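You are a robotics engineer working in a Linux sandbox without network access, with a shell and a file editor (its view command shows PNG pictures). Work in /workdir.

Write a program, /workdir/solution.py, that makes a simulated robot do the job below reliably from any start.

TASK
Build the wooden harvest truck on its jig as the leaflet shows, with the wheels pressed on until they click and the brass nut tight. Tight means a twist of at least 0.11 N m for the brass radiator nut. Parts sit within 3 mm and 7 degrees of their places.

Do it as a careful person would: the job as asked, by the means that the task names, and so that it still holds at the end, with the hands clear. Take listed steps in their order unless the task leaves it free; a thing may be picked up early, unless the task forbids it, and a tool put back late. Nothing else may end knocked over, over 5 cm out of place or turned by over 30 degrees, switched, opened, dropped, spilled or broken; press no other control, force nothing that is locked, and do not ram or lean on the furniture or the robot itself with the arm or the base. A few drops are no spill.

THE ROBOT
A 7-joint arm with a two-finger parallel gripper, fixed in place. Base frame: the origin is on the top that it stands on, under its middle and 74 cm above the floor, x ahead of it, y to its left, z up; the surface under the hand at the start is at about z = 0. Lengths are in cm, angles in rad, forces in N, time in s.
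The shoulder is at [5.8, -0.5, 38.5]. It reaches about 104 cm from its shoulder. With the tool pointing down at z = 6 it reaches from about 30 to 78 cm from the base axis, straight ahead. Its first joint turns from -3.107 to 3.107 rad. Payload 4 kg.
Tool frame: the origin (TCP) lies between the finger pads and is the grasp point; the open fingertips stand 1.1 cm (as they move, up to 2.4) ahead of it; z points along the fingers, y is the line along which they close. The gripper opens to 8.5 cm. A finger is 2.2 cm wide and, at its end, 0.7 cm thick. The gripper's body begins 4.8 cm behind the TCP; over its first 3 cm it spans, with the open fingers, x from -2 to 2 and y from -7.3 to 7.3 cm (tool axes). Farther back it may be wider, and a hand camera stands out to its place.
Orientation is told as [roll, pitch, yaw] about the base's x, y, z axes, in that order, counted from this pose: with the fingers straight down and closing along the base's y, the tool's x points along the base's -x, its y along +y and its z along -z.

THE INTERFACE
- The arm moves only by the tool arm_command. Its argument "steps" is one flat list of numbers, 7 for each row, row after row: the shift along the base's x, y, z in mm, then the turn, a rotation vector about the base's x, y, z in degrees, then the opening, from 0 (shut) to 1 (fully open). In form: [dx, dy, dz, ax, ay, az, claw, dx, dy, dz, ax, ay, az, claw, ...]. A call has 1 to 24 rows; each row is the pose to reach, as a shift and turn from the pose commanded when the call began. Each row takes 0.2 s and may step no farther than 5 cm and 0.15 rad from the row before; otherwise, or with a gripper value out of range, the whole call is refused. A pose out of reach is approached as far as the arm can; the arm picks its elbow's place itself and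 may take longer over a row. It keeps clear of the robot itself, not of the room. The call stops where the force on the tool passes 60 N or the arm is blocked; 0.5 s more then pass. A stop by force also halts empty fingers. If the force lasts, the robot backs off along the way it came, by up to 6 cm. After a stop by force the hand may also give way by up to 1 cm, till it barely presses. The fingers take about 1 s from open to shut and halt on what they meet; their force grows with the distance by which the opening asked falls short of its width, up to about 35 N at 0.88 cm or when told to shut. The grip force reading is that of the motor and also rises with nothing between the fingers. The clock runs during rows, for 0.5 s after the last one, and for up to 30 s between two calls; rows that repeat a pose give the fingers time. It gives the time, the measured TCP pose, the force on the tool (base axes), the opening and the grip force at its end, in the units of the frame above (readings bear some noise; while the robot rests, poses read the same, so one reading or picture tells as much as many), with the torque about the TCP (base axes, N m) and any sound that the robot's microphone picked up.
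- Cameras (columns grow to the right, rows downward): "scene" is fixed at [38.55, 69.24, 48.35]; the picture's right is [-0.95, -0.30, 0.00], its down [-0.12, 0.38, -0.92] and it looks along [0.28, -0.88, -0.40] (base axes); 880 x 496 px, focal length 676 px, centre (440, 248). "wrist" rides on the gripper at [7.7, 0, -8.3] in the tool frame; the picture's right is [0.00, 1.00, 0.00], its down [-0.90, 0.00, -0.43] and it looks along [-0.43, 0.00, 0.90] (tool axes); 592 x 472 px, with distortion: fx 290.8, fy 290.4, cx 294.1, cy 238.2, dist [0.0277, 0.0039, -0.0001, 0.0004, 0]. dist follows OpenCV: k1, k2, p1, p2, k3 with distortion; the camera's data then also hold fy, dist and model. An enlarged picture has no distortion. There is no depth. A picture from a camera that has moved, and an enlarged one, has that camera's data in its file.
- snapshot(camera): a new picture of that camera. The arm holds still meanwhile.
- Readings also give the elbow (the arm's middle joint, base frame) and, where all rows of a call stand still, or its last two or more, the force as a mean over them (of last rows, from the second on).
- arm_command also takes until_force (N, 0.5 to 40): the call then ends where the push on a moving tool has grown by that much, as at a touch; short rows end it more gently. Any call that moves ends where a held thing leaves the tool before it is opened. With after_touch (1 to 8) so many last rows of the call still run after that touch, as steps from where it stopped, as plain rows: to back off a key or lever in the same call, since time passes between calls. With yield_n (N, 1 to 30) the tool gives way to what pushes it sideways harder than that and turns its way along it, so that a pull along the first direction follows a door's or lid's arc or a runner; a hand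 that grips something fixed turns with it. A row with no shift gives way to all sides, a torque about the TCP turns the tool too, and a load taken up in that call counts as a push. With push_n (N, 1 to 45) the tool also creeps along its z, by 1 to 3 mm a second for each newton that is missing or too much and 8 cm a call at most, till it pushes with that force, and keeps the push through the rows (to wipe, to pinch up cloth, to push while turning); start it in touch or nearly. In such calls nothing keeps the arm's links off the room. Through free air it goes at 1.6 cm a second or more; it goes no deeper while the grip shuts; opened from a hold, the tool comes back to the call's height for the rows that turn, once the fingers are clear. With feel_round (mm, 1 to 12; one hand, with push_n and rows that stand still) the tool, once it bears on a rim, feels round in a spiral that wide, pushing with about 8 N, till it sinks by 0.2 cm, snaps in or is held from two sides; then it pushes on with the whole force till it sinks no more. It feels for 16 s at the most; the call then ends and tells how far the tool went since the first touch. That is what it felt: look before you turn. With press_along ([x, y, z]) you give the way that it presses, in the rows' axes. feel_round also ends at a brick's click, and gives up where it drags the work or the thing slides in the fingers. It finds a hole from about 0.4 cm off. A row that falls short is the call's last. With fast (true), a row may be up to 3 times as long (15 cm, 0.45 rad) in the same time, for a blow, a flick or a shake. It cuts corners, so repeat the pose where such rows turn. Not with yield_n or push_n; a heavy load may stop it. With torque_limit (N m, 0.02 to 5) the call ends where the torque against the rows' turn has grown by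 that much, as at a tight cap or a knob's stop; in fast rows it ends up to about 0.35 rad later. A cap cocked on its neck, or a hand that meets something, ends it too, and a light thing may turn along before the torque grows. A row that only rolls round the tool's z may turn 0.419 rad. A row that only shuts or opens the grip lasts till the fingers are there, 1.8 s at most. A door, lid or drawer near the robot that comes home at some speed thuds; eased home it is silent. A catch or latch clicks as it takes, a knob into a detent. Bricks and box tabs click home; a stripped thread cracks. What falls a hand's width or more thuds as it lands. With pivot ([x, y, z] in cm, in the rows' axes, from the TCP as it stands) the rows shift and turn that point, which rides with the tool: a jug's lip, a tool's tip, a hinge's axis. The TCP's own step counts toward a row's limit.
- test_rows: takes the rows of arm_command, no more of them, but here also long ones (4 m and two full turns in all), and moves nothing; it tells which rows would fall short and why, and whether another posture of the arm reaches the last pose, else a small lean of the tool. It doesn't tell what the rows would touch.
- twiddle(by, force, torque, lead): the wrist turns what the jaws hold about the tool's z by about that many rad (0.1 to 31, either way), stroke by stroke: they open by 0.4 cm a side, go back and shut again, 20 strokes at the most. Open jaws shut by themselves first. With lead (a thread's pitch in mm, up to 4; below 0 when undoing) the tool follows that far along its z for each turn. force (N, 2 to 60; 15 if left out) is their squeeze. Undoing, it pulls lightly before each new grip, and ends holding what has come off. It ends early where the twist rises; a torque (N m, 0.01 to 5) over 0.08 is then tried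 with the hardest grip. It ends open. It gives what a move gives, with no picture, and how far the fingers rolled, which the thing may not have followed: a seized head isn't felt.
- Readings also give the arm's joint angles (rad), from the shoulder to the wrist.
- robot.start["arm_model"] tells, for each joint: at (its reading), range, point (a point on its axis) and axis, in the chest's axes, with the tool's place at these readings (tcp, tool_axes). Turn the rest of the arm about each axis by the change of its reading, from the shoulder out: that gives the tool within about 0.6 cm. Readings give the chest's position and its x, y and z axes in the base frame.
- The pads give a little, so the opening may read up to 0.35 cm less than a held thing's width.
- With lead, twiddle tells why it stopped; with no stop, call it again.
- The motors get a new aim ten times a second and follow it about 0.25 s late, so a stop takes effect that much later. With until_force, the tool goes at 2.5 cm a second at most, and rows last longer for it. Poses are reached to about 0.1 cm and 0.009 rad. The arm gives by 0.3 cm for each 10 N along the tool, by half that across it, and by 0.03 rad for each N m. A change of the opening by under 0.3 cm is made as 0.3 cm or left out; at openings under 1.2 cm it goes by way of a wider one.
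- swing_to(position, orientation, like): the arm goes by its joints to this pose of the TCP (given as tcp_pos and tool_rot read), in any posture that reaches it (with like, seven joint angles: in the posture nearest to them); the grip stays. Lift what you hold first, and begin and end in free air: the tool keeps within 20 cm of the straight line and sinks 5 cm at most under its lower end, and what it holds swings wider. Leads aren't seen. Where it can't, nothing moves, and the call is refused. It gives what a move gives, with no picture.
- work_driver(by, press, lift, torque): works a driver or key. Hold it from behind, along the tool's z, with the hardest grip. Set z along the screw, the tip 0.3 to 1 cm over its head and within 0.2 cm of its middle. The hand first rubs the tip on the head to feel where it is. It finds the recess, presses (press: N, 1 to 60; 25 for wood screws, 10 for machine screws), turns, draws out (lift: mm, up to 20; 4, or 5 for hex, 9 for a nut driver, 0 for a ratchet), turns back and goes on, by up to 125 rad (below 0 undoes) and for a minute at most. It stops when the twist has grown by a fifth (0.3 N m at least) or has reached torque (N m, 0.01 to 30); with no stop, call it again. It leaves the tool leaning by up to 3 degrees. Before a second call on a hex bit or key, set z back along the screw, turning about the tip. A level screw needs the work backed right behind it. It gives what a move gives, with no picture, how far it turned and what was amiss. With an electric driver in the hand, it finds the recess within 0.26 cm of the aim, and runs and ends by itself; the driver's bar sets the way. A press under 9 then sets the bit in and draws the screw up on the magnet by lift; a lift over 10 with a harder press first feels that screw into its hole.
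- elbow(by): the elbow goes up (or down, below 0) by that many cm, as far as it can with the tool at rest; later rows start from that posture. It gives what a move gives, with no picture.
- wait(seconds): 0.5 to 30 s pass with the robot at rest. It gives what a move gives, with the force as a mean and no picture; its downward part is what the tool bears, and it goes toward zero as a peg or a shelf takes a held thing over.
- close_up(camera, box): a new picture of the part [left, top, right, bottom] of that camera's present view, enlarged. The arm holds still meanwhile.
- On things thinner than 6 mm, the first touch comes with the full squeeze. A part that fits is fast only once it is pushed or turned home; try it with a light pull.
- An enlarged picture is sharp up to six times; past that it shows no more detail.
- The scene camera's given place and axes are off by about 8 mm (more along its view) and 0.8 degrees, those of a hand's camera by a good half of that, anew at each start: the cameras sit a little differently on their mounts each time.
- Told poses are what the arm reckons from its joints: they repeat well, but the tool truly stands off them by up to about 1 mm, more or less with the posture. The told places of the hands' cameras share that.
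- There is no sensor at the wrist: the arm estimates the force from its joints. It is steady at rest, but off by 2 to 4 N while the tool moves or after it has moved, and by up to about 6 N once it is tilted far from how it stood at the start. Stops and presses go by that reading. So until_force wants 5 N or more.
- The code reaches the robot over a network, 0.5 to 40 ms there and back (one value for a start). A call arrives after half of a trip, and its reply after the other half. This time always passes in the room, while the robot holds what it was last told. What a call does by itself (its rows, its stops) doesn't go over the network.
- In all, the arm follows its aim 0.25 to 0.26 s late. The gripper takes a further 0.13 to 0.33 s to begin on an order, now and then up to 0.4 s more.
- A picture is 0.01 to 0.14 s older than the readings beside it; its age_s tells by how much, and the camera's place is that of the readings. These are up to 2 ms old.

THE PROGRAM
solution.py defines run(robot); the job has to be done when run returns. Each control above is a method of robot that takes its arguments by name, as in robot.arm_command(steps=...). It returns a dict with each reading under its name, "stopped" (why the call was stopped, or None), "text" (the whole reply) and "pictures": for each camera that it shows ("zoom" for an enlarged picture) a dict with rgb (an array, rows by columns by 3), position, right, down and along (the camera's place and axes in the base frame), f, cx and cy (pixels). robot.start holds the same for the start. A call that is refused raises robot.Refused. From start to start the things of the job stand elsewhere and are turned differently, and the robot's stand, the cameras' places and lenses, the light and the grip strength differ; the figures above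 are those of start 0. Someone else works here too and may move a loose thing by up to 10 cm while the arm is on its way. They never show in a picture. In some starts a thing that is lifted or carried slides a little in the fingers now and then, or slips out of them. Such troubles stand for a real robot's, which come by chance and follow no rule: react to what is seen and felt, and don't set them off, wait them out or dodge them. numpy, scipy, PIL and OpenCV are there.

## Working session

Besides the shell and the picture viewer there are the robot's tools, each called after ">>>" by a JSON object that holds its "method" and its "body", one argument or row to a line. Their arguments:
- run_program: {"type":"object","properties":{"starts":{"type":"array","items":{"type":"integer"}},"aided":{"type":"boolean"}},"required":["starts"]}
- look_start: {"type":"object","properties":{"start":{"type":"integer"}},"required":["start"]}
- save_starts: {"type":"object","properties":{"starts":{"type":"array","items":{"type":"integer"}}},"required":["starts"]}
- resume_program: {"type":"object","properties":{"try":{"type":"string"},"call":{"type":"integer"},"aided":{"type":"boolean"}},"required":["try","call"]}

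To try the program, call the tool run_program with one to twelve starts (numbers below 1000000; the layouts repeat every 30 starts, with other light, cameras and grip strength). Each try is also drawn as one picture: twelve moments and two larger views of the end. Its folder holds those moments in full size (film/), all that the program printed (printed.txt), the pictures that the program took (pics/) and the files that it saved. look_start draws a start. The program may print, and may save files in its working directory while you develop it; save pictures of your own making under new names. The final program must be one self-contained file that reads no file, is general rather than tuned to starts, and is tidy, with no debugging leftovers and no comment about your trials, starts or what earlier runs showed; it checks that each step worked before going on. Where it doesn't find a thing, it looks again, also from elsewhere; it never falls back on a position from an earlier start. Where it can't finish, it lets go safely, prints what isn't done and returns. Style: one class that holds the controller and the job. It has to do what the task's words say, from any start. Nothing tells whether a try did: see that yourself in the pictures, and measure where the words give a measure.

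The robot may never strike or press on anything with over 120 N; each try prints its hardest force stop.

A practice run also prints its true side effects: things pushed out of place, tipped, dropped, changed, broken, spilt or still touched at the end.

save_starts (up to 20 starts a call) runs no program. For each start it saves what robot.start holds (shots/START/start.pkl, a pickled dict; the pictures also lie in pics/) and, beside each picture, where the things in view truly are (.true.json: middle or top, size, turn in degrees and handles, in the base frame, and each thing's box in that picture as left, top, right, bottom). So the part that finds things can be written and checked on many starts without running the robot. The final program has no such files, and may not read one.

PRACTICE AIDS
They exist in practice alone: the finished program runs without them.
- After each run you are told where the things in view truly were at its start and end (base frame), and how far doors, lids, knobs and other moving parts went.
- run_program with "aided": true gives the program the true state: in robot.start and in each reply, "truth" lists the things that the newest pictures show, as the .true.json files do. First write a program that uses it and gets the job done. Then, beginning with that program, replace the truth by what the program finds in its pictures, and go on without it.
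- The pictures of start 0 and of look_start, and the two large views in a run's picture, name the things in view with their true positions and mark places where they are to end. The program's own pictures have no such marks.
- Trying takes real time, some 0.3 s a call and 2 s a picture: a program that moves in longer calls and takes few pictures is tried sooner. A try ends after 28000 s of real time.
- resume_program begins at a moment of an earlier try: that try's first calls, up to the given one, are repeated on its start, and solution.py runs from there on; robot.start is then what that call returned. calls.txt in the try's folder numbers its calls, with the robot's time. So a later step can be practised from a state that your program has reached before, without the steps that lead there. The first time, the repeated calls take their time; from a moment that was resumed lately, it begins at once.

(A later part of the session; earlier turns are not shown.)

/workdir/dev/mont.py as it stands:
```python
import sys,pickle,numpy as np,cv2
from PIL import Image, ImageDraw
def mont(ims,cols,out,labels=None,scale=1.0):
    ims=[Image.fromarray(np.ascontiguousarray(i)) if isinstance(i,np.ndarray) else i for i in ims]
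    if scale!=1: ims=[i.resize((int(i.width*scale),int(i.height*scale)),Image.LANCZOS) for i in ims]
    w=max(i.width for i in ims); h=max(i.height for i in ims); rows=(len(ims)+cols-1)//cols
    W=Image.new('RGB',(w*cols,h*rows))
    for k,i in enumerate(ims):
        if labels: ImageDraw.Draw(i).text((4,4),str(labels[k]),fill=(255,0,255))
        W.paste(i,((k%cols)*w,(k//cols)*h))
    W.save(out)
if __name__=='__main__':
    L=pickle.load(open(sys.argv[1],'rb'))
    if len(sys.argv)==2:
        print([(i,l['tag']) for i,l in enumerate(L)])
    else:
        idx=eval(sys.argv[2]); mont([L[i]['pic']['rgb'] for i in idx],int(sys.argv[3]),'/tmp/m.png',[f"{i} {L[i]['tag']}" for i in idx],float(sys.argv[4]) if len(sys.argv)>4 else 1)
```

```bash
cd /workdir && cat dev/src/40_vision.py dev/src/45_find.py
```

```text
    # Seeing.

    def view_of(self, picture):
        axes = Rotation.from_matrix(np.transpose([picture[way] for way in ('right', 'down', 'along')]))
        told = frame(self.now['tcp_pos'], axes.as_rotvec()) @ flat(*-inv(CAMERA)[:3, 3])
        image = cv2.GaussianBlur(picture['rgb'].astype(np.float32) + 8, (0, 0), 0.8)
        return SimpleNamespace(told=told, pose=told @ self.mount_error, focal=picture['f'], image=image, tints=np.log(image) @ TINTS,
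                               centre=np.array([picture['cx'], picture['cy']]) - 0.5,
                               hand=placed(self.tool(), hand_solids(self.opening())))

    def look(self, at=None, span=0.0):
        """A picture of the hand camera: its whole view, or enlarged to this span round a point."""
        lens = self.robot.start['pictures']['wrist']
        size = np.array(lens['rgb'].shape[1::-1])
        middle = half = size / 2
        if at is not None:
            x, y, z = apply(inv(self.tool() @ CAMERA), at)
            half = half * np.clip(lens['f'] * span / max(z, 1) / size[1], 1 / 6, 1)
            middle = np.clip(np.add([lens['cx'], lens['cy']], lens['f'] * np.array([x, y]) / max(z, 1)), half, size - half)
        edges = np.r_[middle - half, middle + half].astype(int).tolist()
        return self.view_of(self.robot.close_up(camera='wrist', box=edges)['pictures']['zoom'])

    @staticmethod
    def project(view, points):
        """The pixels of points, and the number of pixels to a cm there."""
        local = (points - view.pose[:3, 3]) @ view.pose[:3, :3]
        scale = view.focal / np.maximum(local[..., 2:], 0.1)
        return view.centre + scale * local[..., :2], scale

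    @staticmethod
    def sample(image, pixels):
        """The values of an image at rows of pixels; zero outside it."""
        pixels = pixels.astype(np.float32)
        return cv2.remap(image, pixels[..., 0], pixels[..., 1], cv2.INTER_LINEAR)

    def in_sight(self, view, points, solids):
        pixels = self.project(view, points)[0]
        seen = ((pixels > 3) & (pixels < np.array(view.tints.shape[1::-1]) - 4)).all(1)
        seen[seen] = ~hidden(view.pose[:3, 3], points[seen], view.hand + solids)
        return seen

    def trace(self, view, outlines, pose, spacing):
        """Points along the outlines of a thing as it is seen, and their outward normals in the picture."""
        found, normals = [np.zeros((0, 3))], [np.zeros((0, 2))]
        for points, facing in outlines:
            points = apply(pose, points)
            points = points[(points - view.pose[:3, 3]) @ view.pose[:3, 2] > 2]
            sight = view.pose[:3, 3] - points.sum(0) / max(len(points), 1)
            if len(points) < 4 or (facing is not None and pose[:3, :3] @ facing @ sight < 0.15 * norm(sight)):
                continue
            pixels = self.project(view, points)[0]
            first = cv2.convexHull(pixels.astype(np.float32), returnPoints=False)[:, 0]
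            second = np.roll(first, -1)
            sides = pixels[second] - pixels[first]
            lengths = norm(sides, axis=1) + 1e-9
            count = max(int(lengths.sum() / spacing), 14)
            along = (np.arange(count) + 0.5) / count * lengths.sum()
            k = np.searchsorted(np.cumsum(lengths), along)
            back = (np.cumsum(lengths)[k] - along) / lengths[k]
            found.append(points[second[k]] + (points[first[k]] - points[second[k]]) * back[:, None])
            normals.append(sides[k, ::-1] * [1, -1] / lengths[k, None])
        return np.concatenate(found), np.concatenate(normals)

    def match(self, view, thing, pose, reach, solids):
        """Finds the edges within reach of a thing's outlines.

        Gives the points of the thing that have one, the planes through the camera in which they are
        seen (as normals in the camera's frame), their votes, and the number of points in sight. An
        edge that runs in a rare direction has a larger vote.
        """
        points, normals = self.trace(view, thing.outlines, pose, 5)
        seen = self.in_sight(view, points, solids + placed(pose, grown(thing.solids, -0.14)))
        points, normals = points[seen], normals[seen]
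        if len(points) < 3:
            return SimpleNamespace(points=points[:0], planes=points[:0], votes=np.zeros(0), count=0)
        pixels, scale = self.project(view, points)
        span = max(reach * np.median(scale), 1.5)
        steps = np.arange(-np.ceil(span) - 1, np.ceil(span) + 1.1, 0.5)
        across = pixels[:, None] + steps[:, None] * normals[:, None]
        strips = np.array([self.sample(view.image, across + aside * normals[:, None, ::-1] * [1, -1]) for aside in (-2, 0, 2)])
        left, centre, right = strips / np.maximum(strips.mean((0, 2), keepdims=True), 8) @ TINTS * [0.5, 0.5, 0.33]
        profile = left + centre + right
        slope = norm(profile[:, 2:] - profile[:, :-2], axis=2)
        noise = 0.012 + 1.3 * np.convolve(norm(left - right, axis=2).mean(1), np.full(3, 1 / 3), 'same')
        before, peak, after = slope[:, :-2], slope[:, 1:-1], slope[:, 2:]
        worth = np.sqrt(peak) * np.exp(-0.5 * (steps[2:-2] / span) ** 2) * ((peak >= before) & (peak > after) & (peak > noise[:, None]))
        row, k = np.arange(len(points)), worth.argmax(1)
        bend = np.minimum(before - 2 * peak + after, -1e-6)[row, k]
        offset = steps[2:-2][k] + 0.25 * (before - after)[row, k] / bend
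        planes = np.c_[normals, -((normals * (pixels - view.centre)).sum(1) + offset) / view.focal]
        good = worth[row, k] > 0
        votes = (2 + ((normals @ normals.T) ** 8).sum(1)) ** -0.7
        return SimpleNamespace(points=apply(inv(pose), points[good]), votes=votes[good] / votes.mean(), count=len(points),
                               planes=(planes / norm(planes, axis=1, keepdims=True))[good])

    def fit(self, views, thing, pose, leeway, reach=0.4, axes=np.eye(4), solids=()):
        """Fits a thing's pose to the edges in pictures; gives it and the share of the outline that agrees.

        The leeway, along and about the given axes, tells how firmly the first guess is held.
        """
        pivot = shifted(axes, apply(pose, thing.middle) - axes[:3, 3])
        local, step, quality = inv(pivot) @ pose, np.zeros(6), 0.0
        grain = max(0.012, 0.25 / min(self.project(view, pivot[:3, 3])[1][0] for view in views))
        for reach in np.geomspace(reach, min(reach, 0.06), 4):
            matches = [self.match(view, thing, pose, reach, list(solids)) for view in views]
            points = np.concatenate([found.points for found in matches])
            if len(points) < 10:
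                return pose, 0.0
            normals = np.concatenate([found.planes @ view.pose[:3, :3].T for view, found in zip(views, matches)])
            eyes = np.repeat([view.pose[:3, 3] for view in views], [len(found.points) for found in matches], 0)
            for _ in range(5):
                miss = ((apply(pose, points) - eyes) * normals).sum(1)
                ways = normals @ pivot[:3, :3]
                slopes = np.c_[ways, np.cross(apply(local, points), ways)]
                weights = 60 / max(len(miss), 60) / (grain ** 2 + (reach / 4) ** 2 + miss ** 2 * 2)
                step -= np.linalg.solve((slopes.T * weights) @ slopes + np.diag(leeway ** -2.0),
                                        (slopes.T * weights) @ miss + step / leeway ** 2)
                pose = pivot @ frame(step[:3], step[3:]) @ local
            votes = np.concatenate([found.votes for found in matches])
            quality = votes[np.abs(miss) < 0.04 + 2 * grain].sum() / max(sum(found.count for found in matches), 24)
        twist = turn_between(pivot @ local, pose) @ pose[:3, :3] * thing.spin
        return pose @ frame(turn=-twist), quality

    def refit(self, views, thing, guesses, leeway, **options):
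        """The best of the fits from several first guesses."""
        return max((self.fit(views, thing, guess, leeway, **options) for guess in guesses), key=lambda found: found[1])

    def work_area(self):
        """A grid of points, half a cm apart, on the part of the table where things may be."""
        if self.chassis is None:
            return np.stack(np.meshgrid(np.arange(15, 95, 0.5), np.arange(-55, 55, 0.5), [0.0]), -1)[:, :, 0]
        grid = np.stack(np.meshgrid(np.arange(-56, 60, 0.5), np.arange(-25, 34, 0.5), [-DECK_HEIGHT]), -1)[:, :, 0]
        return apply(self.chassis, grid)

    def likeness(self, view, thing, known):
        """How well each pixel has a thing's colour, which is taken against that of the table."""
        grid = self.work_area()
        seen = self.in_sight(view, grid.reshape(-1, 3), known).reshape(grid.shape[:2])
        if seen.sum() > 200:
            table = self.sample(view.tints, self.project(view, grid)[0])[seen]
            self.table_tint = np.median(table[table[:, 2] >= np.percentile(table[:, 2], 40)], 0)
        tints = view.tints - self.table_tint
        off = np.maximum(thing.colour[:, 0] - tints, tints - thing.colour[:, 1]).clip(0) / [0.02, 0.02, 0.12]
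        return cv2.GaussianBlur(np.exp(-0.5 * (off ** 2).sum(2)).astype(np.float32), (0, 0), 1.2)

    def patches(self, view, like, thing, height, known):
        """Spots on the open table with a patch of a thing's colour and size, the plainest first."""
        grid = self.work_area()
        seen = self.in_sight(view, grid.reshape(-1, 3), known).reshape(grid.shape[:2])
        cover = self.sample(like, self.project(view, grid + height * UP)[0]) * seen
        spread = np.sqrt(np.prod(np.sort(thing.size)[1:]))
        cover = cv2.GaussianBlur(cover, (0, 0), 0.55 * spread) - cv2.GaussianBlur(cover, (0, 0), 1.5 * spread)
        for _ in range(5):
            peak = np.unravel_index(cover.argmax(), cover.shape)
            if cover[peak] > 0.06:
                yield grid[peak]
            cover[norm(grid - grid[peak], axis=2) < 2 + thing.size.max() / 3] = 0

    def enclose(self, views, likes, thing, poses, shifts, known):
        """Shifts each pose to where its outline best parts a thing's colour from the rest; the best come first."""
        guesses = []
        for pose in poses:
            scores, share = np.zeros(len(shifts)), 0.0
            for view, like in zip(views, likes):
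                scale = self.project(view, pose[:3, 3])[1][0]
                points, normals = self.trace(view, thing.patches, pose, scale * thing.size.max() / 14)
                seen = self.in_sight(view, points, known)
                if seen.any():
                    pixels = self.project(view, points[seen] + shifts[:, None])[0]
                    scores += sum(side * self.sample(like, pixels - side * depth * scale * normals[seen]).sum(1)
                                  for side in (1, -1) for depth in (0.25, min(0.25 + thing.size[:2].min() / 8, 0.7))) / 2 / len(seen)
                    share += seen.mean()
            guesses.append((scores.max() / max(share, 0.6 * len(views)), shifted(pose, shifts[scores.argmax()])))
        return sorted(guesses, key=lambda guess: -guess[0])

    def find(self, view, thing, rest, known):
        """Looks for a thing that stands on the table in a known way; gives its pose and how sure that is."""
        like, best = self.likeness(view, thing, known), (None, 0.0)
        span = np.linspace(-1, 1, 13) * (1 + thing.size.max() / 6)
        turns = about(2, np.arange(0, 2 * pi, pi / 24 if thing.size.max() > 10 else pi / 12)) @ rest
        for spot in self.patches(view, like, thing, apply(rest, thing.middle)[2], known):
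            guesses = self.enclose([view], [like], thing, shifted(turns, spot), np.array(list(product(span, span, [0]))), known)
            for share, guess in guesses[:8]:
                if share > max(0.2, 0.75 * guesses[0][0]):
                    pose, quality = self.fit([view], thing, guess, ON_TABLE, 0.6, solids=known)
                    if quality * min(share / 0.6, 1) + 0.05 * share > best[1]:
                        best = pose, quality * min(share / 0.6, 1) + 0.05 * share
        return best

    def bulks(self, views, likes, thing, spot, known):
        """The middles of the largest volumes near a spot that have a thing's colour in every view of them."""
        cells = spot * [1, 1, 0] + np.moveaxis(np.mgrid[-8:8.1:0.4, -8:8.1:0.4, 0.2:11:0.4], 0, -1)
        points, fill, count = cells.reshape(-1, 3), 1.0, 0
        for view, like in zip(views, likes):
            seen = self.in_sight(view, points, known)
            values = self.sample(like, self.project(view, cells.reshape(len(cells), -1, 3))[0]).ravel()
            fill, count = np.minimum(fill, np.where(seen, values, 1)), count + seen
        fill = (fill * (count >= 0.6 * len(views))).reshape(cells.shape[:3])
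        bulk = gaussian_filter(fill, thing.size.max() / 4 / 0.4, mode='constant').ravel()
        for _ in range(2):
            near = norm(points - points[bulk.argmax()], axis=1) < 0.6 * thing.size.max()
            if bulk.max() > 0.01:
                yield np.average(points[near], 0, fill.ravel()[near] + 1e-9)
            bulk[near] = 0

    def posed(self, views, thing, spot, known):
        """Fits a thing that lies near a spot, in any way and on anything; gives its pose and how sure that is."""
        likes = [self.likeness(view, thing, known) for view in views]
        turns = [about(2, yaw) @ rest for rest in thing.rests for yaw in np.arange(24) * pi / 12]
        turns += [frame(turn=turn) for turn in Rotation.random(500, random_state=0).as_rotvec()]
        shifts = np.array(list(product(np.linspace(-1, 1, 5), repeat=3)))
        nudges = [np.eye(4)] + [about(axis, angle) for axis, angle in product(range(3), (-0.3, -0.12, 0.12, 0.3))]
        centred, found = flat(*-thing.middle), [(0.0, 0.0, None)]
        flips = [flip for flip in CUBE if np.abs(np.abs(flip[:3, :3]) @ thing.size - thing.size).max() < 0.2 * thing.size.max()]
        for centre in self.bulks(views, likes, thing, spot, known):
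            near = [solid for solid in known if clearance(centre[None, None], np.array([12.0]), [solid])[0] < 0]
            poses = [shifted(turn, centre - apply(turn, thing.middle)) for turn in turns]
            guesses = self.enclose(views, likes, thing, poses, shifts * thing.size.max() / 6, near)[:12]
            for _, pose in guesses:
                for scale in (0.7, 0.35):
                    pose = self.enclose(views, likes, thing, pose @ inv(centred) @ nudges @ centred, shifts * scale, near)[0][1]
                pose, quality = self.fit(views, thing, pose, FREE, 0.5, solids=near)
                found.append((self.evidence(views, likes, thing, pose, quality, near), quality, pose))
            pose = max(found, key=lambda entry: entry[0])[2]
            for flip in flips if pose is not None else ():
                flipped, quality = self.fit(views, thing, pose @ inv(centred) @ flip @ centred, FREE, 0.5, solids=near)
                found.append((self.evidence(views, likes, thing, flipped, quality, near), quality, flipped))
        self.found = found
        _, quality, pose = max(found, key=lambda entry: entry[0])
        return pose, quality

    def evidence(self, views, likes, thing, pose, quality, known):
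        """How much speaks for a fitted pose: edges found less those missed, the colour, and room for the thing."""
        length = sum(self.match(view, thing, pose, 0.06, known).count / self.project(view, pose[:3, 3])[1][0] for view in views)
        share = self.enclose(views, likes, thing, [pose], np.zeros((1, 3)), known)[0][0]
        points = apply(pose, np.r_[thing.skin, [thing.middle]])
        gap = min(points[:, 2].min(), clearance(points[None], np.zeros(len(points)), known)[0])
        return (quality - 0.3) * length * max(share, 0) / (1 + (gap / 0.6) ** 4)

    def aim(self, point, distance, headings=np.arange(12) * pi / 6, slants=(0, 0.25, -0.25, 0.45, -0.45, -0.7)):
        """Brings the camera to where it looks down at a point, in the easiest of the given ways."""
        ways = np.array([about(2, yaw) @ about(1, -slant) @ TOOL_DOWN @ about(2, pi / 2)
                         for yaw, slant in product(headings, slants)])
        cameras = shifted(ways, point - distance * ways[:, :3, 2])
        poses = cameras @ inv(CAMERA)
        joints = arm_joints(poses[:, None], SWIVELS)
        cost = strain(joints) + 0.25 * np.abs(joints - self.now['joint angles']).max(-1)
        joints = joints[np.arange(len(poses)), np.nan_to_num(cost, nan=np.inf).argmin(1)]
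        cost = np.nan_to_num(cost, nan=np.inf, posinf=np.inf).min(1) + 1.5 * np.abs(np.tile(slants, len(headings)))
        for k in np.argsort(cost)[:np.isfinite(cost).sum()]:
            if self.room(joints[k][None])[0] >= 2.5 and not hidden(cameras[k, :3, 3], point[None], self.screens)[0]:
                self.travel(poses[k])
                return True
        return False

    # Taking stock.

    def find_chassis(self):
        """Rises clear of everything and looks for the chassis round where the scene camera points."""
        scene = self.robot.start['pictures']['scene']
        middle = scene['position'] + scene['along'] * (10 - scene['position'][2]) / scene['along'][2]
        self.move(shifted(self.aimed, UP * max(36 - self.aimed[2, 3], 0)))
        for aside in ((0, 0), (8, 0), (-8, 0), (0, 10), (0, -10)):
            sight = (self.aimed @ CAMERA)[:3]
            seen = sight[:, 3] - sight[:, 2] * sight[2, 3] / sight[2, 2]
            self.feel(shifted(self.aimed, np.r_[middle[:2] + aside - seen[:2], 0]), 3.5)
            self.call('wait', seconds=0.5)
            pose, sure = self.find(self.look(), CHASSIS, flat(z=DECK_HEIGHT), STAND)
            if sure > 0.4:
                guesses = [pose @ flat(x, y, yaw=yaw) for x, y, yaw in product((-0.5, 0, 0.5), (-0.3, 0.3), BOTH)]
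                pose, sure = self.refit([self.look(pose[:3, 3], 26)], CHASSIS, guesses, LEVEL)
            if sure > 0.62:
                return flat(*pose[:2, 3], DECK_HEIGHT, heading(pose))
        raise Setback('the chassis was not found')

    def calibrate(self):
        """Looks at the chassis from several sides to learn its pose and how the camera sits on the hand."""
        views, poses = [], []
        outward = np.arctan2(*(self.chassis[:2, 3] - SHOULDER[:2])[::-1]) + pi
        for x, yaw, slant in ((-8, 2.3, 0.45), (8, 1.2, 0.6), (-8, 0.4, 0), (8, -0.3, 0.45), (-8, -1.3, 0.1), (8, -2.3, 0.45)):
            spot = apply(self.chassis, (x, 0, 0))
            if self.aim(spot, 22, outward + yaw + np.array([-0.2, 0, 0.2]), [slant, slant - 0.2]):
                view = self.look(apply(self.chassis, (x / 2, 0, 0)), 20)
                guesses = [self.chassis @ flat(x, y) for x, y in product(np.linspace(-1.4, 1.4, 5), repeat=2)]
                pose, quality = self.refit([view], CHASSIS, guesses, LEVEL, reach=0.6)
                if quality > 0.62:
                    views.append(view)
                    poses.append(pose)
        if len(views) < 4:
            raise Setback('the chassis was not seen well enough')
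        matches = [self.match(view, CHASSIS, pose, 0.06, []) for view, pose in zip(views, poses)]

        def misses(x):
            error, chassis = frame(x[:3], x[3:6]), self.chassis @ flat(x[6], x[7], 0, x[8])
            return np.concatenate([(apply(inv(view.told @ error) @ chassis, found.points) * found.planes).sum(1)
                                   for view, found in zip(views, matches)])

        x = least_squares(misses, np.zeros(9), loss='soft_l1', f_scale=0.03).x
        self.mount_error, self.chassis = frame(x[:3], x[3:6]), self.chassis @ flat(x[6], x[7], 0, x[8])

    def find_leaflet(self, views):
        """The pose behind the chassis at which the leaflet's rim is palest against its surroundings."""
        x, y, yaw = np.meshgrid(np.arange(-21, 22, 1.5), np.arange(22, 39, 1.0), np.radians(np.arange(-27, 28, 3)))
        poses = self.chassis @ shifted(about(2, yaw.ravel()), np.c_[x.ravel(), y.ravel(), np.full(x.size, -DECK_HEIGHT)])
        rim = LEAFLET.outlines[0][0]
        scores = 0
        for view in views:
            like = self.likeness(view, LEAFLET, self.screens)
            inner, outer = (self.sample(like, self.project(view, apply(poses, rim + share * (rim - LEAFLET.middle)))[0])
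                            for share in (-0.07, 0.07))
            scores += (inner - outer).sum(1)
        return self.refit(views, LEAFLET, poses[np.argsort(-scores)[:6]], ON_TABLE, reach=1.0)
```

```bash
cd /workdir && cat dev/src/47_survey.py dev/src/50_plan.py
```

```text
    def cover(self, *but):
        """The solids that may hide something from the camera."""
        held = placed(self.tool() @ self.in_hand, grown(self.held.kind.solids, 0.1)) if self.held not in (None, *but) else []
        return self.obstacles(but, table=False) + held

    def confirm(self, thing, pose):
        """Fits a thing on the table anew, in an enlarged picture and every way round."""
        middle = apply(pose, thing.middle)
        view = self.look(middle, 4 + 1.2 * thing.size.max())
        yaws = [0] if thing.symmetries is ROUND else BOTH + ACROSS if thing is CAB else BOTH
        guesses = [shifted(about(2, yaw) @ shifted(pose, -middle), middle + (x, y, 0))
                   for yaw, x, y in product(yaws, (-0.5, 0, 0.5), (-0.5, 0, 0.5))]
        pose, quality = self.refit([view], thing, guesses, ON_TABLE, solids=self.cover())
        points = apply(pose, np.r_[thing.skin, [thing.middle]])
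        return pose, quality * (clearance(points[None], np.zeros(len(points)), self.cover())[0] > -0.5)

    def viewpoints(self, first=()):
        """Takes the camera over the table from place to place, and round again turned another way."""
        spots = [apply(self.chassis, (x, y, -DECK_HEIGHT)) for x, y in ((0, 0), (-30, -1), (32, -1), (0, 12))]
        for distance, headings in ((42, np.arange(12) * pi / 6), (34, [2.6, 3.1, 3.6]), (34, [1.1, 1.6, 2.1]), (34, [4.2, 4.7, 5.2])):
            for spot in list(first) + spots:
                if self.aim(spot, distance, np.arctan2(*(spot - SHOULDER)[1::-1]) + np.array(headings)):
                    yield self.look()

    def take_stock(self):
        """Finds the chassis, the leaflet, the racks and the loose parts."""
        self.chassis = self.find_chassis()
        self.screens = STAND + placed(self.chassis, [box((-36, 22, -5), (36, 44, 24))])
        self.calibrate()
        views = []
        for view in self.viewpoints([apply(self.chassis, (0, 14, -DECK_HEIGHT))]):
            views.append(view)
            leaflet, quality = self.find_leaflet(views)
            if quality > 0.5:
                self.screens = STAND + placed(leaflet, grown(LEAFLET.solids, 0.7))
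                break
        missing = [(WHEEL_RACK, WHEEL_SLOTS), (PANEL_RACK, PANEL_SLOTS)] + [(loose, []) for loose in (CAB, HOOD, BALE, ORANGE, WHITE, NUT)]
        for view in self.viewpoints():
            for base, slots in list(missing):
                thing = assembly(base, slots)
                pose, sure = self.find(view, thing, flat(), self.cover())
                if sure > 0.35:
                    pose, sure = self.confirm(thing, pose)
                if sure > 0.62:
                    missing = [entry for entry in missing if entry[0] is not base]
                    self.parts += [Part(kind=member, pose=pose @ slot) for member, slot in [(base, np.eye(4))] + slots]
            if not missing:
                return
        raise Setback('not found: ' + ', '.join(base.name for base, _ in missing))

    def search(self, part):
        """Looks for a part that is not where it was, first round there."""
        for _, view in zip(range(3), self.viewpoints([part.pose[:3, 3] * [1, 1, 0]])):
            pose, sure = self.find(view, part.kind, flat(), self.cover())
            if sure > 0.35:
                pose, sure = self.confirm(part.kind, pose)
            if sure > 0.62:
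                part.pose, part.lost = pose, False
                return
        raise Setback(f'the {part.kind.name} was not found')

    # Choosing grips.

    def rate(self, part, pose, hold, taking, wanted=True, ignoring=()):
        """For each grip of a set, the cost and the tool pose to take the part from a pose or to leave it there."""
        tools = (pose @ part.kind.symmetries)[:, None] @ hold.poses
        cost = 1.5 * np.arccos(np.clip(-tools[..., 2, 2], -1, 1)) + np.abs(tools[..., 2, 1])
        cost[(tools[..., 2, 2] > -0.4) | (np.abs(tools[..., 2, 1]) > 0.7) | ~np.asarray(wanted)] = np.inf
        live = np.isfinite(cost)
        on_truck = not taking and pose[2, 3] > 3
        grip = shifted(tools[live], on_truck * part.kind.slack * UP)
        entry = on_truck * pose[:3, :3] @ part.kind.entry
        carried = [grip, shifted(grip, 1.3 * entry), shifted(grip, 1.3 * entry + 3 * UP)]
        empty = [grip @ flat(z=-back) for back in (0, 2, 4, 7)]
        extra = sum(strain(arm_joints(poses[:, None], SWIVELS)) for poses in (grip, carried[-1], empty[-1])).min(1) / 3
        others = self.obstacles([part, *ignoring])
        own = placed(shifted(pose, on_truck * part.kind.slack * UP), part.kind.solids)
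        spare = SPARE if taking else RELEASE
        least = -0.05 if part is self.held else 0.1
        for stack, width, solids in ((carried, hold.width, others), (empty, hold.width + spare, others + own)):
            balls = hand_balls(min(width, FULL_OPENING))
            for poses in stack:
                good = np.isfinite(extra)
                gap = clearance(apply(poses[good], balls[:, :3]), balls[:, 3], solids)
                extra[good] += np.where(gap > least, 0.5 * np.maximum(0.3 - gap, 0), np.inf)
        for poses, spot in ((empty[-1], pose), (carried[-1], shifted(pose, 1.3 * entry + 3 * UP)), (empty[1], pose)):
            points = apply(spot, part.kind.middle + np.outer([0, 0.4, -0.4], part.kind.size * [1, 0, 0.5]))
            extra += 0.4 * sum(hidden(point, (poses @ CAMERA)[:, :3, 3], grown(others, -0.2)) for point in points)
        cost[live] += extra
        best, index = cost.argmin(0), np.arange(cost.shape[1])
        return cost[best, index], tools[best, index]

    def in_the_way(self, part, goal):
        """The loose parts that a part would touch on its last stretch to a goal."""
        entry = goal[:3, :3] @ part.kind.entry
        points = np.concatenate([apply(goal, part.kind.skin) + 1.3 * share * entry for share in (0, 0.5, 1)])
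        return [other for other in self.parts if other is not part and other.kind.grips and other.place is None
                and clearance(points[None], np.zeros(len(points)), placed(other.pose, other.kind.solids))[0] < 0.7]

    def transfer(self, part, goal, start=None, ignoring=()):
        """The best single grip that takes a part to a goal, from a start or from where it is, or None."""
        in_hand = part is self.held and start is None
        holds = part.kind.grips
        if in_hand:
            holds = [SimpleNamespace(width=self.opening(), poses=inv(self.in_hand)[None], costs=np.zeros(1))]
        plans = []
        for hold in holds:
            wanted = True
            if part.kind is NUT and goal[2, 3] > 3:
                wanted = (hold.poses[:, 2, 2] < -0.997) & (norm(hold.poses[:, :2, 3], axis=1) < 0.2)
            cost, leave = self.rate(part, goal, hold, False, wanted, ignoring)
            take_cost, take = (0, leave) if in_hand else self.rate(
                part, part.pose if start is None else start, hold, True, np.isfinite(cost), ignoring)
            cost += hold.costs + take_cost
            k = cost.argmin()
            if np.isfinite(cost[k]):
                plans.append(SimpleNamespace(part=part, cost=cost[k], width=hold.width, take=take[k],
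                                             leave=leave[k], goal=leave[k] @ inv(hold.poses[k])))
        return min(plans, key=lambda plan: plan.cost, default=None)

    def free_spots(self, part):
        """Places on the table, the handiest first, where a part can be put down and taken up again."""
        spots = apply(self.chassis, list(product(np.arange(-39, 40, 3), np.arange(-15, 22, 3), [-DECK_HEIGHT])))
        solids = self.obstacles([part], table=False) + placed(self.chassis, [box((-13, -7, -4), (13, 7, 5))])
        gap = sum(clearance(spots[:, None] + UP, np.array([radius]), solids) for radius in (3, 6))
        cost = np.abs(norm(spots[:, :2] - SHOULDER[:2], axis=1) - 50) / 8 + norm(spots - part.pose[:3, 3], axis=1) / 30 - gap
        cost[gap < part.kind.size.max() - 6] = np.inf
        for _ in range(5):
            spot = spots[cost.argmin()]
            if np.isfinite(cost.min()):
                yield spot
            cost[norm(spots - spot, axis=1) < 8] = np.inf

    def detour(self, part, goal=None):
        """A grip that takes a part to a free spot, from where another can take it on to the goal; or None."""
        for spot in self.free_spots(part) if part.kind not in (WHEEL, GRILLE, SIDE, TAILGATE) else ():
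            plans = []
            for yaw in np.arange(0, 2 * pi / len(part.kind.symmetries), pi / 4):
                plan = self.transfer(part, flat(*spot, yaw))
                onward = plan and (goal is None or self.transfer(part, goal, plan.goal))
                if onward:
                    plan.cost += getattr(onward, 'cost', 0)
                    plans.append(plan)
            if plans:
                return min(plans, key=lambda plan: plan.cost)
        return None

    def next_move(self, thing, goal):
        """The next move toward getting a part of a kind to a goal, and whether it is the last."""
        parts = [self.held] if self.held else [part for part in self.parts if part.kind is thing and part.place is None]
        if parts[0].kind is not thing or (self.held and self.in_the_way(self.held, goal)):
            return self.detour(self.held), False
        for other in self.in_the_way(parts[0], goal):
            if other not in parts:
                return self.detour(other), False
        plans = [plan for plan in (self.transfer(part, goal) for part in parts) if plan]
        if plans:
            return min(plans, key=lambda plan: plan.cost), True
        for part in parts:
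            plan = self.detour(part, goal)
            if plan:
                return plan, False
        if self.held:
            return self.detour(self.held), False
        neighbours = sorted((other for other in self.parts if other.kind.grips and other.place is None and other not in parts),
                            key=lambda other: min(norm((other.pose - pose)[:3, 3]) for pose in (goal, parts[0].pose)))
        for count in (1, 2, 3):
            if self.transfer(parts[0], goal, ignoring=neighbours[:count]):
                return self.detour(neighbours[count - 1]), False
        return None, False
```

```bash
cd /workdir && cat dev/src/60_job.py
```

```text
    # Handling parts.

    def close_look(self, thing, pose):
        return self.look(apply(pose, thing.middle), 3 + 1.2 * thing.size.max())

    def lean(self):
        """The angle about the tool's y from its z to the way down."""
        return np.arctan2(*-self.tool()[2, [0, 2]])

    def pick(self, plan):
        """Takes a part with the planned grip and lifts it clear."""
        part, thing = plan.part, plan.part.kind
        grip = inv(part.pose) @ plan.take
        self.open(plan.width + SPARE)
        self.travel(plan.take @ flat(z=-7))
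        for back in (2.5, 0):
            guesses = [shifted(part.pose, (x, y, 0)) for x, y in product((0, -0.4, 0.4) if back else (0,), repeat=2)]
            pose, quality = self.refit([self.close_look(thing, part.pose)], thing, guesses, ON_TABLE, solids=self.cover(part))
            if quality < 0.55:
                part.lost = True
                raise Setback(f'the {thing.name} is not where it was')
            part.pose = pose
            self.move(pose @ grip @ flat(z=-back), 0.4 + back, until_force=8)
        self.open(0)
        if not -0.4 < self.opening() - plan.width < 0.2:
            self.open(plan.width + SPARE)
            part.lost = True
            raise Setback(f'the {thing.name} was not gripped')
        self.held, self.width, self.leant = part, plan.width, self.lean()
        self.gripped = self.in_hand = shifted(inv(grip), (inv(self.tool()) @ part.pose - inv(grip))[:3, 3] * [1, 0, 1])
        self.move(shifted(self.aimed, 1.5 * UP), 0.3)
        self.move(self.above(self.aimed))
        self.inspect()

    def inspect(self):
        """Measures how the held part sits in the fingers, in which it may have slid down or turned."""
        thing, tool, lean = self.held.kind, self.tool(), self.lean()
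        views, solids = [self.close_look(thing, tool @ self.in_hand)], self.cover(self.held)
        before, pads = tool @ self.gripped, flat(z=fingertip(self.opening()) - 0.7)
        pose, best = self.fit(views, thing, before, GRIPPED, 0.25, tool, solids)
        best += 0.07 - 0.8 * max(np.abs(apply(pose - before, thing.skin)).max() - 0.1, 0)
        moves = [(down, 0) for down in (0.3, 0.6, 0.9, 1.2, -0.3)] + list(product((0, 0.5), (-0.06, 0.06, -0.2, 0.2)))
        for angle, (down, turn) in product(np.linspace(lean, self.leant, 1 + int(abs(lean - self.leant) / 0.2)), moves):
            if best < 0.95:
                axes = tool @ pads @ about(1, angle)
                slid, score = self.fit(views, thing, axes @ flat(z=down) @ about(1, turn) @ inv(axes) @ before, SLID, 0.25, axes, solids)
                score -= norm(turn_between(before, slid))
                if score > max(best, 0.5):
                    pose, best, self.gripped = slid, score, inv(tool) @ slid
        if best > 0.5:
            self.in_hand, self.leant = inv(tool) @ pose, lean
        return best > 0.5

    def truck_in(self, view):
        """The pose of the chassis as the camera has it in this view."""
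        fitted = [part for part in self.parts if part.place is not None]
        truck = assembly(CHASSIS, [(part.kind, part.place) for part in fitted])
        held = placed(self.tool() @ self.in_hand, grown(self.held.kind.solids, 0.1)) if self.held else []
        pose, quality = self.fit([view], truck, self.chassis, NEARLY, 0.25, self.chassis, held)
        if quality < 0.45:
            raise Setback('the truck is not where it was')
        shift = inv(self.chassis) @ pose
        self.chassis = self.chassis @ flat(*shift[:2, 3] / 2, 0, heading(shift) / 2)
        for part in fitted:
            part.pose = self.chassis @ part.place
        return pose

    def line_up(self, place, offset):
        """Brings the held part to an offset from its place; gives that place as the camera has it."""
        for _ in range(5):
            if not self.inspect():
                break
            goal = self.truck_in(self.look()) @ place
            hover = shifted(goal @ inv(self.in_hand), offset)
            miss = np.abs(apply((hover - self.aimed) @ self.in_hand, self.held.kind.skin)).max()
            self.move(hover, 1.0, until_force=8)
            if miss < 0.3:
                return goal
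        raise Setback('the part in the hand could not be lined up')

    def push(self, pose, force=6):
        """Takes the tool slowly to a pose, or as far as it gets with this force."""
        way = (pose - self.aimed)[:3, 3]
        for left in np.arange(norm(way) // 2.4, -1, -1):
            if self.feel(shifted(pose, -2.4 * left * way / norm(way)), 0.1, until_force=force):
                break

    def press_wheel(self, goal, way):
        """Slides the held wheel onto its axle and presses on, by small steps, just till it clicks."""
        home, at_rest = goal @ inv(self.in_hand), np.array(self.now['wrist_force'])
        for depth in np.arange(-0.2, 0.45, 0.06):
            stopped = self.feel(shifted(home, depth * way), 0.1, until_force=8)
            if 'snap' in self.now['text']:
                return True
            if stopped or (at_rest - self.now['wrist_force']) @ way > 11:
                break
        return False

    def screw_nut(self, goal, way):
        """Sets the held nut on its thread and turns it until it is tight."""
        self.feel(shifted(goal @ inv(self.in_hand), (THREAD - 0.3) * UP), 0.04, until_force=6)
        if (self.tool() @ self.in_hand - goal)[2, 3] > THREAD + 0.15:
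            return False
        for _ in range(5):
            stopped = self.call('twiddle', by=30, force=15, torque=0.16, lead=1.0)
            self.aimed, self.claw = self.tool(), self.opening() / FULL_OPENING
            if stopped:
                break
            self.feel(shifted(self.aimed, ((goal - self.aimed)[2, 3] + fingertip(self.width) + 0.5) * UP))
        return True

    def set_on_pins(self, goal, way):
        """Lowers the held part as far as the fingers have room; tells whether it is on its pins."""
        thing, balls = self.held.kind, hand_balls(self.width + RELEASE)
        stops = shifted(np.tile(goal @ inv(self.in_hand), (8, 1, 1)), np.outer(np.linspace(-0.1, thing.slack, 8), UP))
        stop = stops[np.minimum(clearance(apply(stops, balls[:, :3]), balls[:, 3], self.obstacles()), 0.1).argmax()]
        self.push(stop)
        for _ in range(2):
            self.inspect()
            proud = apply(self.tool() @ self.in_hand - goal, thing.skin)[:, 2].max()
            if proud < thing.entry[2] - 0.3 or _:
                break
            self.call('arm_command', steps=[0, 0, 0, 0, 0, 0, 0] * 3, push_n=7, feel_round=4, press_along=[0, 0, -1])
            self.aimed = self.tool()
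        print('PROUD', thing.name, round(proud, 2), round((stop - goal @ inv(self.in_hand))[2, 3], 2))
        return proud < thing.entry[2] - 0.3

    def insert(self, plan):
        """Carries the held part to its place on the truck, seats it, lets go and checks it."""
        part, thing = plan.part, plan.part.kind
        place = inv(self.chassis) @ plan.goal
        way = -plan.entry / norm(plan.entry)
        offset = plan.entry - 0.35 * way
        seat = self.press_wheel if thing is WHEEL else self.screw_nut if thing is NUT else self.set_on_pins
        self.travel(self.above(shifted(plan.goal @ inv(self.in_hand), offset)))
        for _ in range(4):
            goal = self.line_up(place, offset)
            if seat(goal, way):
                break
            self.move(shifted(goal @ inv(self.in_hand), offset), 0.3)
        else:
            raise Setback(f'the {thing.name} does not go in')
        for _ in range(3):
            grip = self.aimed
            self.let_go(plan.goal)
            view = self.look()
            goal = self.truck_in(view) @ place
            guesses = [shifted(goal, height * UP) for height in np.arange(0, thing.slack + 0.3, 0.3)]
            pose, quality = self.refit([view], thing, guesses, SEATED, reach=0.25, solids=self.cover(part))
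            miss = apply(pose - goal, thing.skin)
            print('MISS', thing.name, np.abs(miss).max(0).round(2), round(quality, 2))
            if quality > 0.45 and np.abs(miss).max() < 0.25:
                part.place = place
                return
            if quality < 0.45 or not thing.slack or np.abs(miss[:, :2]).max() > 0.6:
                break
            self.move(shifted(grip, miss[:, 2].max() * UP), 0.7, until_force=8)
            self.open(0)
            self.held = part
            self.push(shifted(grip, -0.1 * UP), 12)
        part.lost = True
        raise Setback(f'the {thing.name} is not in its place')

    def put_down(self, plan):
        """Stands the held part on the table."""
        self.travel(self.above(plan.leave))
        self.inspect()
        home = plan.goal @ inv(self.in_hand)
        self.move(shifted(home, 0.8 * UP), 1.0, until_force=8)
        self.push(home)
        self.let_go(plan.goal)

    def let_go(self, pose):
        self.open(self.width + RELEASE)
        self.held.pose, self.held = pose, None
        self.move(self.aimed @ flat(z=-7), 0.7)

    def recover(self):
        """Gets back into free air after a setback, and takes note if the part has left the hand."""
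        self.call('wait', seconds=1)
        if self.held and not -0.45 < self.opening() - self.width < 0.25:
            self.held.pose, self.held.lost, self.held = self.tool() @ self.in_hand, True, None
        if not self.held and self.room(np.array([self.now['joint angles']]))[0] < 2:
            self.feel(self.aimed @ flat(z=-4), 1.0, until_force=10)
        self.feel(self.above(self.aimed), 1.0, until_force=10)

    def install(self, thing, place):
        """Gets a part of a kind to its place on the truck."""
        for _ in range(10):
            goal = self.chassis @ place
            try:
                for part in list(self.parts):
                    if part.lost:
                        self.open(FULL_OPENING)
                        try:
                            self.search(part)
                        except Setback as setback:
                            print(setback)
                            self.parts.remove(part)
                if not any(part.kind is thing and part.place is None for part in self.parts):
                    raise Impasse(f'no {thing.name}')
                plan, last = self.next_move(thing, goal)
                if not plan:
                    raise Impasse(f'there is no way to get the {thing.name} to its place')
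                if not self.held:
                    self.pick(plan)
                elif not last:
                    self.put_down(plan)
                else:
                    plan.entry = goal[:3, :3] @ thing.entry
                    return self.insert(plan)
            except Setback as setback:
                print(setback)
                self.recover()
        raise Impasse(f'the {thing.name} could not be fitted')

    def build(self):
        self.take_stock()
        for thing, place in STEPS:
            try:
                self.install(thing, place)
            except Impasse as impasse:
                print('IMPASSE', impasse)
                if self.held:
                    return
        self.feel(shifted(self.aimed, 10 * UP))


def run(robot):
    TruckBuilder(robot).build()
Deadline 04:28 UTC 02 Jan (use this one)
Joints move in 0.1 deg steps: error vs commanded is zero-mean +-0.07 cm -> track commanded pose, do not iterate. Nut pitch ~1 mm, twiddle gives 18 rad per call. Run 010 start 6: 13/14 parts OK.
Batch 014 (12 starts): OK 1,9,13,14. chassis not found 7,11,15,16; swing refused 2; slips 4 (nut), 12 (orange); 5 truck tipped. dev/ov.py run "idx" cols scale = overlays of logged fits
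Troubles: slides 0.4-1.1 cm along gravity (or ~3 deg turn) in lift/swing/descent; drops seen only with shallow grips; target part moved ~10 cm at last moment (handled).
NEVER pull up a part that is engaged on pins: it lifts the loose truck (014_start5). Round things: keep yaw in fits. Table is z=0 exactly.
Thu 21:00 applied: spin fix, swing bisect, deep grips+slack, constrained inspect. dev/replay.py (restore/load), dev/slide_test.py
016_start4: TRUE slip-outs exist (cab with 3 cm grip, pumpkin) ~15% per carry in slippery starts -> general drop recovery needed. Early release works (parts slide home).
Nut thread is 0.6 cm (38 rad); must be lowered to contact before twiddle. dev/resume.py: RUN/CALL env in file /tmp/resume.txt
```

```bash
cd /workdir && ls -la /tmp/m.png; ls dev runs | head -100; cat dev/diag.py dev/resume.py dev/replay.py dev/posed_run.sh; nproc; free -g
```

```text
-rw-r--r-- 1 agent agent 2113611 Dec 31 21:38 /tmp/m.png
dev:
ba0.py
base.py
build.sh
cal.pkl
col.py
collect.py
diag.py
dropdata.py
exp1.py
fitlib.py
full.py
geo1.py
geo2.py
geo3.py
geo4.py
geo5.py
he0.npy
inspect_test.py
kin_test.py
lay.py
mont.py
ov.py
phys1.py
plan_test.py
posed_run.sh
posed_test.py
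qual_test.py
refit_test.py
replay.py
resume.py
resume.txt
slide_set.py
slide_test.py
slides.py
src
src_v1
survey_test.py
truthworld.py
vt.py

runs:
002_start0
003_start0
004_start0
005_start9
006_start9
007_start0
007_start8
008_start31
008_start32
008_start34
008_start35
008_start37
008_start40
008_start42
008_start47
009_start31
010_start3
010_start6
010_start9
011_start3
012_start3
013_start3
013_start6
014_start1
014_start11
014_start12
014_start13
014_start14
014_start15
014_start16
014_start2
014_start4
014_start5
014_start7
014_start9
015_start2
016_start12
016_start4
017_start12
018_start11
018_start15
018_start16
018_start7

import time, pickle, os, traceback
np.set_printoptions(precision=2,suppress=True,linewidth=170)
def _sh(P): return '%.2f %.2f %.2f|%.1f %.1f %.1f'%(*P[:3,3],*np.degrees(Rotation.from_matrix(P[:3,:3]).as_rotvec()))
class Dev(TruckBuilder):
    log=[]; tag=''; n=0; F=open('diag.txt','w')
    def say(self,*a): print(f'[{self.n} {self.now["time"]:.0f}]',*a,file=self.F,flush=True)
    def view_of(self,pic):
        v=super().view_of(pic); self.n+=1
        self.log.append(dict(tag=self.tag,n=self.n,pic=pic,read={k:x for k,x in self.now.items() if k not in('pictures',)},mount=self.mount_error,chassis=self.chassis,fits=[],
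            state=[(p.kind.name,p.pose,p.place,p.lost) for p in self.parts],screens=self.screens,held=self.held and self.held.kind.name,held_k=self.held and [p for p in self.parts if p.kind is self.held.kind and p.place is None].index(self.held),in_hand=self.in_hand,width=self.width)); v.entry=self.log[-1]; return v
    def call(self,c,**a):
        st=super().call(c,**a); r=self.now; self.n+=1
        extra=[l[:70] if 'stopped in' in l else l for k,l in enumerate(r['text'].split('\n')) if ('heard' in l or 'stopped' in l or 'reach' in l or (c=='twiddle' and k>11)) and 'joints allow' not in l]
        if extra or self.loud: self.say('   ',c,np.array(r['tcp_pos']),'F',np.array(r['wrist_force']),'op',r['opening'],' / '.join(extra)[:600],'|',st if c=='twiddle' else '')
        return st
    loud=False; depth=0
    def search(self,part):
        try: return super().search(part)
        finally:
            for t in self.now.get('truth',[]):
                if t['name'].endswith(part.kind.name.split()[-1]) or (t['tilt'] and 'wheel' not in t['name']): self.say('  TRUTH',t['name'],t['centre'],'yaw',t['yaw'],'tilt',t['tilt'],t['foot_top_z'])
    def fit(self,views,thing,pose,*a,**k):
        p,q=super().fit(views,thing,pose,*a,**k)
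        if not self.depth: self.note(views,thing,pose,p,q)
        return p,q
    def inspect(self):
        old=self.in_hand; self.depth+=1; ok=super().inspect(); self.depth-=1; th=self.held.kind
        self.say('  inspect',len(self.log)-1,th.name,apply(self.in_hand-old,th.middle),np.degrees(turn_between(old,self.in_hand)).round(1),'' if ok else 'UNSEEN')
        self.log[-1]['fits'].append((th.name,self.tool()@old,self.tool()@self.in_hand,float(ok))); return ok
    def note(self,views,thing,pose,p,q):
        ax=self.chassis if thing.name=='chassis' and self.chassis is not None else self.tool()
        d=ax[:3,:3].T@(apply(p,thing.middle)-apply(pose,thing.middle)); r=np.degrees(ax[:3,:3].T@turn_between(pose,p))
        self.say('  fit',len(self.log)-1,thing.name,d,r.round(1),'q %.2f'%q); views[-1].entry['fits'].append((thing.name,pose,p,q))
    def refit(self,views,thing,guesses,*a,**k):
        self.depth+=1; p,q=super().refit(views,thing,guesses,*a,**k); self.depth-=1
        if not self.depth: self.note(views,thing,guesses[len(guesses)//2],p,q)
        return p,q
    def find(self,view,thing,*a,**k):
        self.depth+=1; p,q=super().find(view,thing,*a,**k); self.depth-=1
        if q>0.3: self.say('  find',len(self.log)-1,thing.name,_sh(p),'%.2f'%q)
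        return p,q
_print=print
def print(*a,**k):
    if 'file' not in k and a and a[0] in ('PROUD','MISS'): k['file']=Dev.F
    _print(*a,**k)
def _wrap(name,loud=False):
    def f(self,*a,**k):
        old=self.tag,self.loud; nm=[getattr(getattr(getattr(x,'part',x),'kind',x),'name','') for x in a]
        self.tag=name+' '+' '.join(n for n in nm if n); self.loud=loud
        pl=[x for x in a if hasattr(x,'leave')]
        self.say(self.tag,*(['cost %.1f w %.1f tilt %.0f/%.0f'%(pl[0].cost,pl[0].width,np.degrees(np.arccos(min(1,-pl[0].take[2,2]))),np.degrees(np.arccos(min(1,-pl[0].leave[2,2]))))] if pl else []), *(['home',a[0][:3,3]] if loud and len(a) and np.shape(a[0])==(4,4) else []))
        try: return getattr(TruckBuilder,name)(self,*a,**k)
        except Setback as e:
            self.say('SETBACK in',name,str(e)[:90],'at',self.now['tcp_pos'],'op',self.now['opening']); raise
        finally: self.tag,self.loud=old
    setattr(Dev,name,f)
for _n in 'calibrate pick insert recover stage put_down check clear_away'.split():
    if hasattr(TruckBuilder,_n): _wrap(_n)
for _n in 'set_on_pins press_wheel screw_nut'.split(): _wrap(_n,True)
def run(robot):
    d=Dev(robot); t=time.time()
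    try: d.build()
    finally:
        pickle.dump(d.log,open('log.pkl','wb')); d.say('END real %.0f s'%(time.time()-t), 'chassis',d.chassis is not None and _sh(d.chassis))

# dev: continue a logged run from the moment that robot.start belongs to (log named in /workdir/dev/resume.txt)
KINDS={k.name:k for k in (WHEEL,CAB,GRILLE,HOOD,NUT,BALE,SIDE,TAILGATE,ORANGE,WHITE,CHASSIS,WHEEL_RACK,PANEL_RACK,LEAFLET)}
def resumed(robot):
    name,*opts=open('/workdir/dev/resume.txt').read().split()
    L=pickle.load(open(f'/workdir/runs/{name}/log.pkl','rb')); t=robot.start['time']
    l=[e for e in L if e['read']['time']<=t+1e-6][-1]
    first=pickle.load(open('/workdir/shots/0/start.pkl','rb'))
    import json,glob
    lens=json.load(open(sorted(glob.glob(f'/workdir/runs/{name}/pics/*wrist.json'))[0])) if False else None
    robot.start.setdefault('pictures',{}); robot.start['pictures'].setdefault('wrist',first['pictures']['wrist']); robot.start['pictures'].setdefault('scene',first['pictures']['scene'])
    b=Dev(robot); b.mount_error=l['mount']; b.chassis=l['chassis']; b.screens=l['screens']; b.n=l['n']
    b.parts=[Part(kind=KINDS[n],pose=p,place=pl,lost=lo) for n,p,pl,lo in l['state']]
    c=[p for p in b.parts if p.kind.name==l['held'] and p.place is None]
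    b.claw=b.opening()/FULL_OPENING
    if c: b.held=c[l.get('held_k') or 0]; b.in_hand=b.gripped=l['in_hand']; b.width=l.get('width') or round(b.opening(),2); b.leant=b.lean(); b.claw=0.0
    return b,opts
def run(robot):
    d,opts=resumed(robot); t=time.time(); d.take_stock=lambda: None
    global STEPS
    STEPS=[(k,pl) for k,pl in STEPS if not any(p.kind is k and p.place is not None and norm((p.place-pl)[:3,3])<1 for p in d.parts)]
    if opts: STEPS=eval(opts[0])
    try: d.build()
    finally:
        pickle.dump(d.log,open('log.pkl','wb')); d.say('END real %.0f s'%(time.time()-t))
# helpers to replay logged states offline
exec(open('/workdir/dev/ov.py').read().split("if __name__")[0])
def restore(b,l):
    b.now=l['read']; b.aimed=b.tool(); b.mount_error=l['mount']; b.chassis=l['chassis']; b.screens=l['screens']
    b.parts=[Part(kind=KINDS[n],pose=p,place=pl,lost=lo) for n,p,pl,lo in l['state']]
    c=[p for p in b.parts if p.kind.name==l['held'] and p.place is None]
    b.held=c[l['held_k']] if 'held_k' in l and c else (c[0] if c else None); b.in_hand=b.gripped=l['in_hand']
def load(r): return pickle.load(open(f'/workdir/runs/{r}/log.pkl','rb'))
cd /workdir; export OMP_NUM_THREADS=1 OPENBLAS_NUM_THREADS=1
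python dev/posed_test.py 018_start11 /tmp/pa.pkl $1 > /tmp/a.txt 2>&1 & python dev/posed_test.py 018_start15,018_start16 /tmp/pb.pkl $1 > /tmp/b.txt 2>&1; wait; cat /tmp/a.txt /tmp/b.txt
python -c "
import sys,pickle; sys.path.insert(0,'dev')
from mont import mont
o=pickle.load(open('/tmp/pa.pkl','rb'))+pickle.load(open('/tmp/pb.pkl','rb'))
n=7 if len(o)>12 else 4
mont([x[1][40:-40,80:-80] for x in o],n,'/tmp/m.png',[x[0] for x in o],0.62 if n==7 else 1.0)"
2
               total        used        free      shared  buff/cache   available
Mem:               3           0           3           0           0           3
Swap:              0           0           0
```

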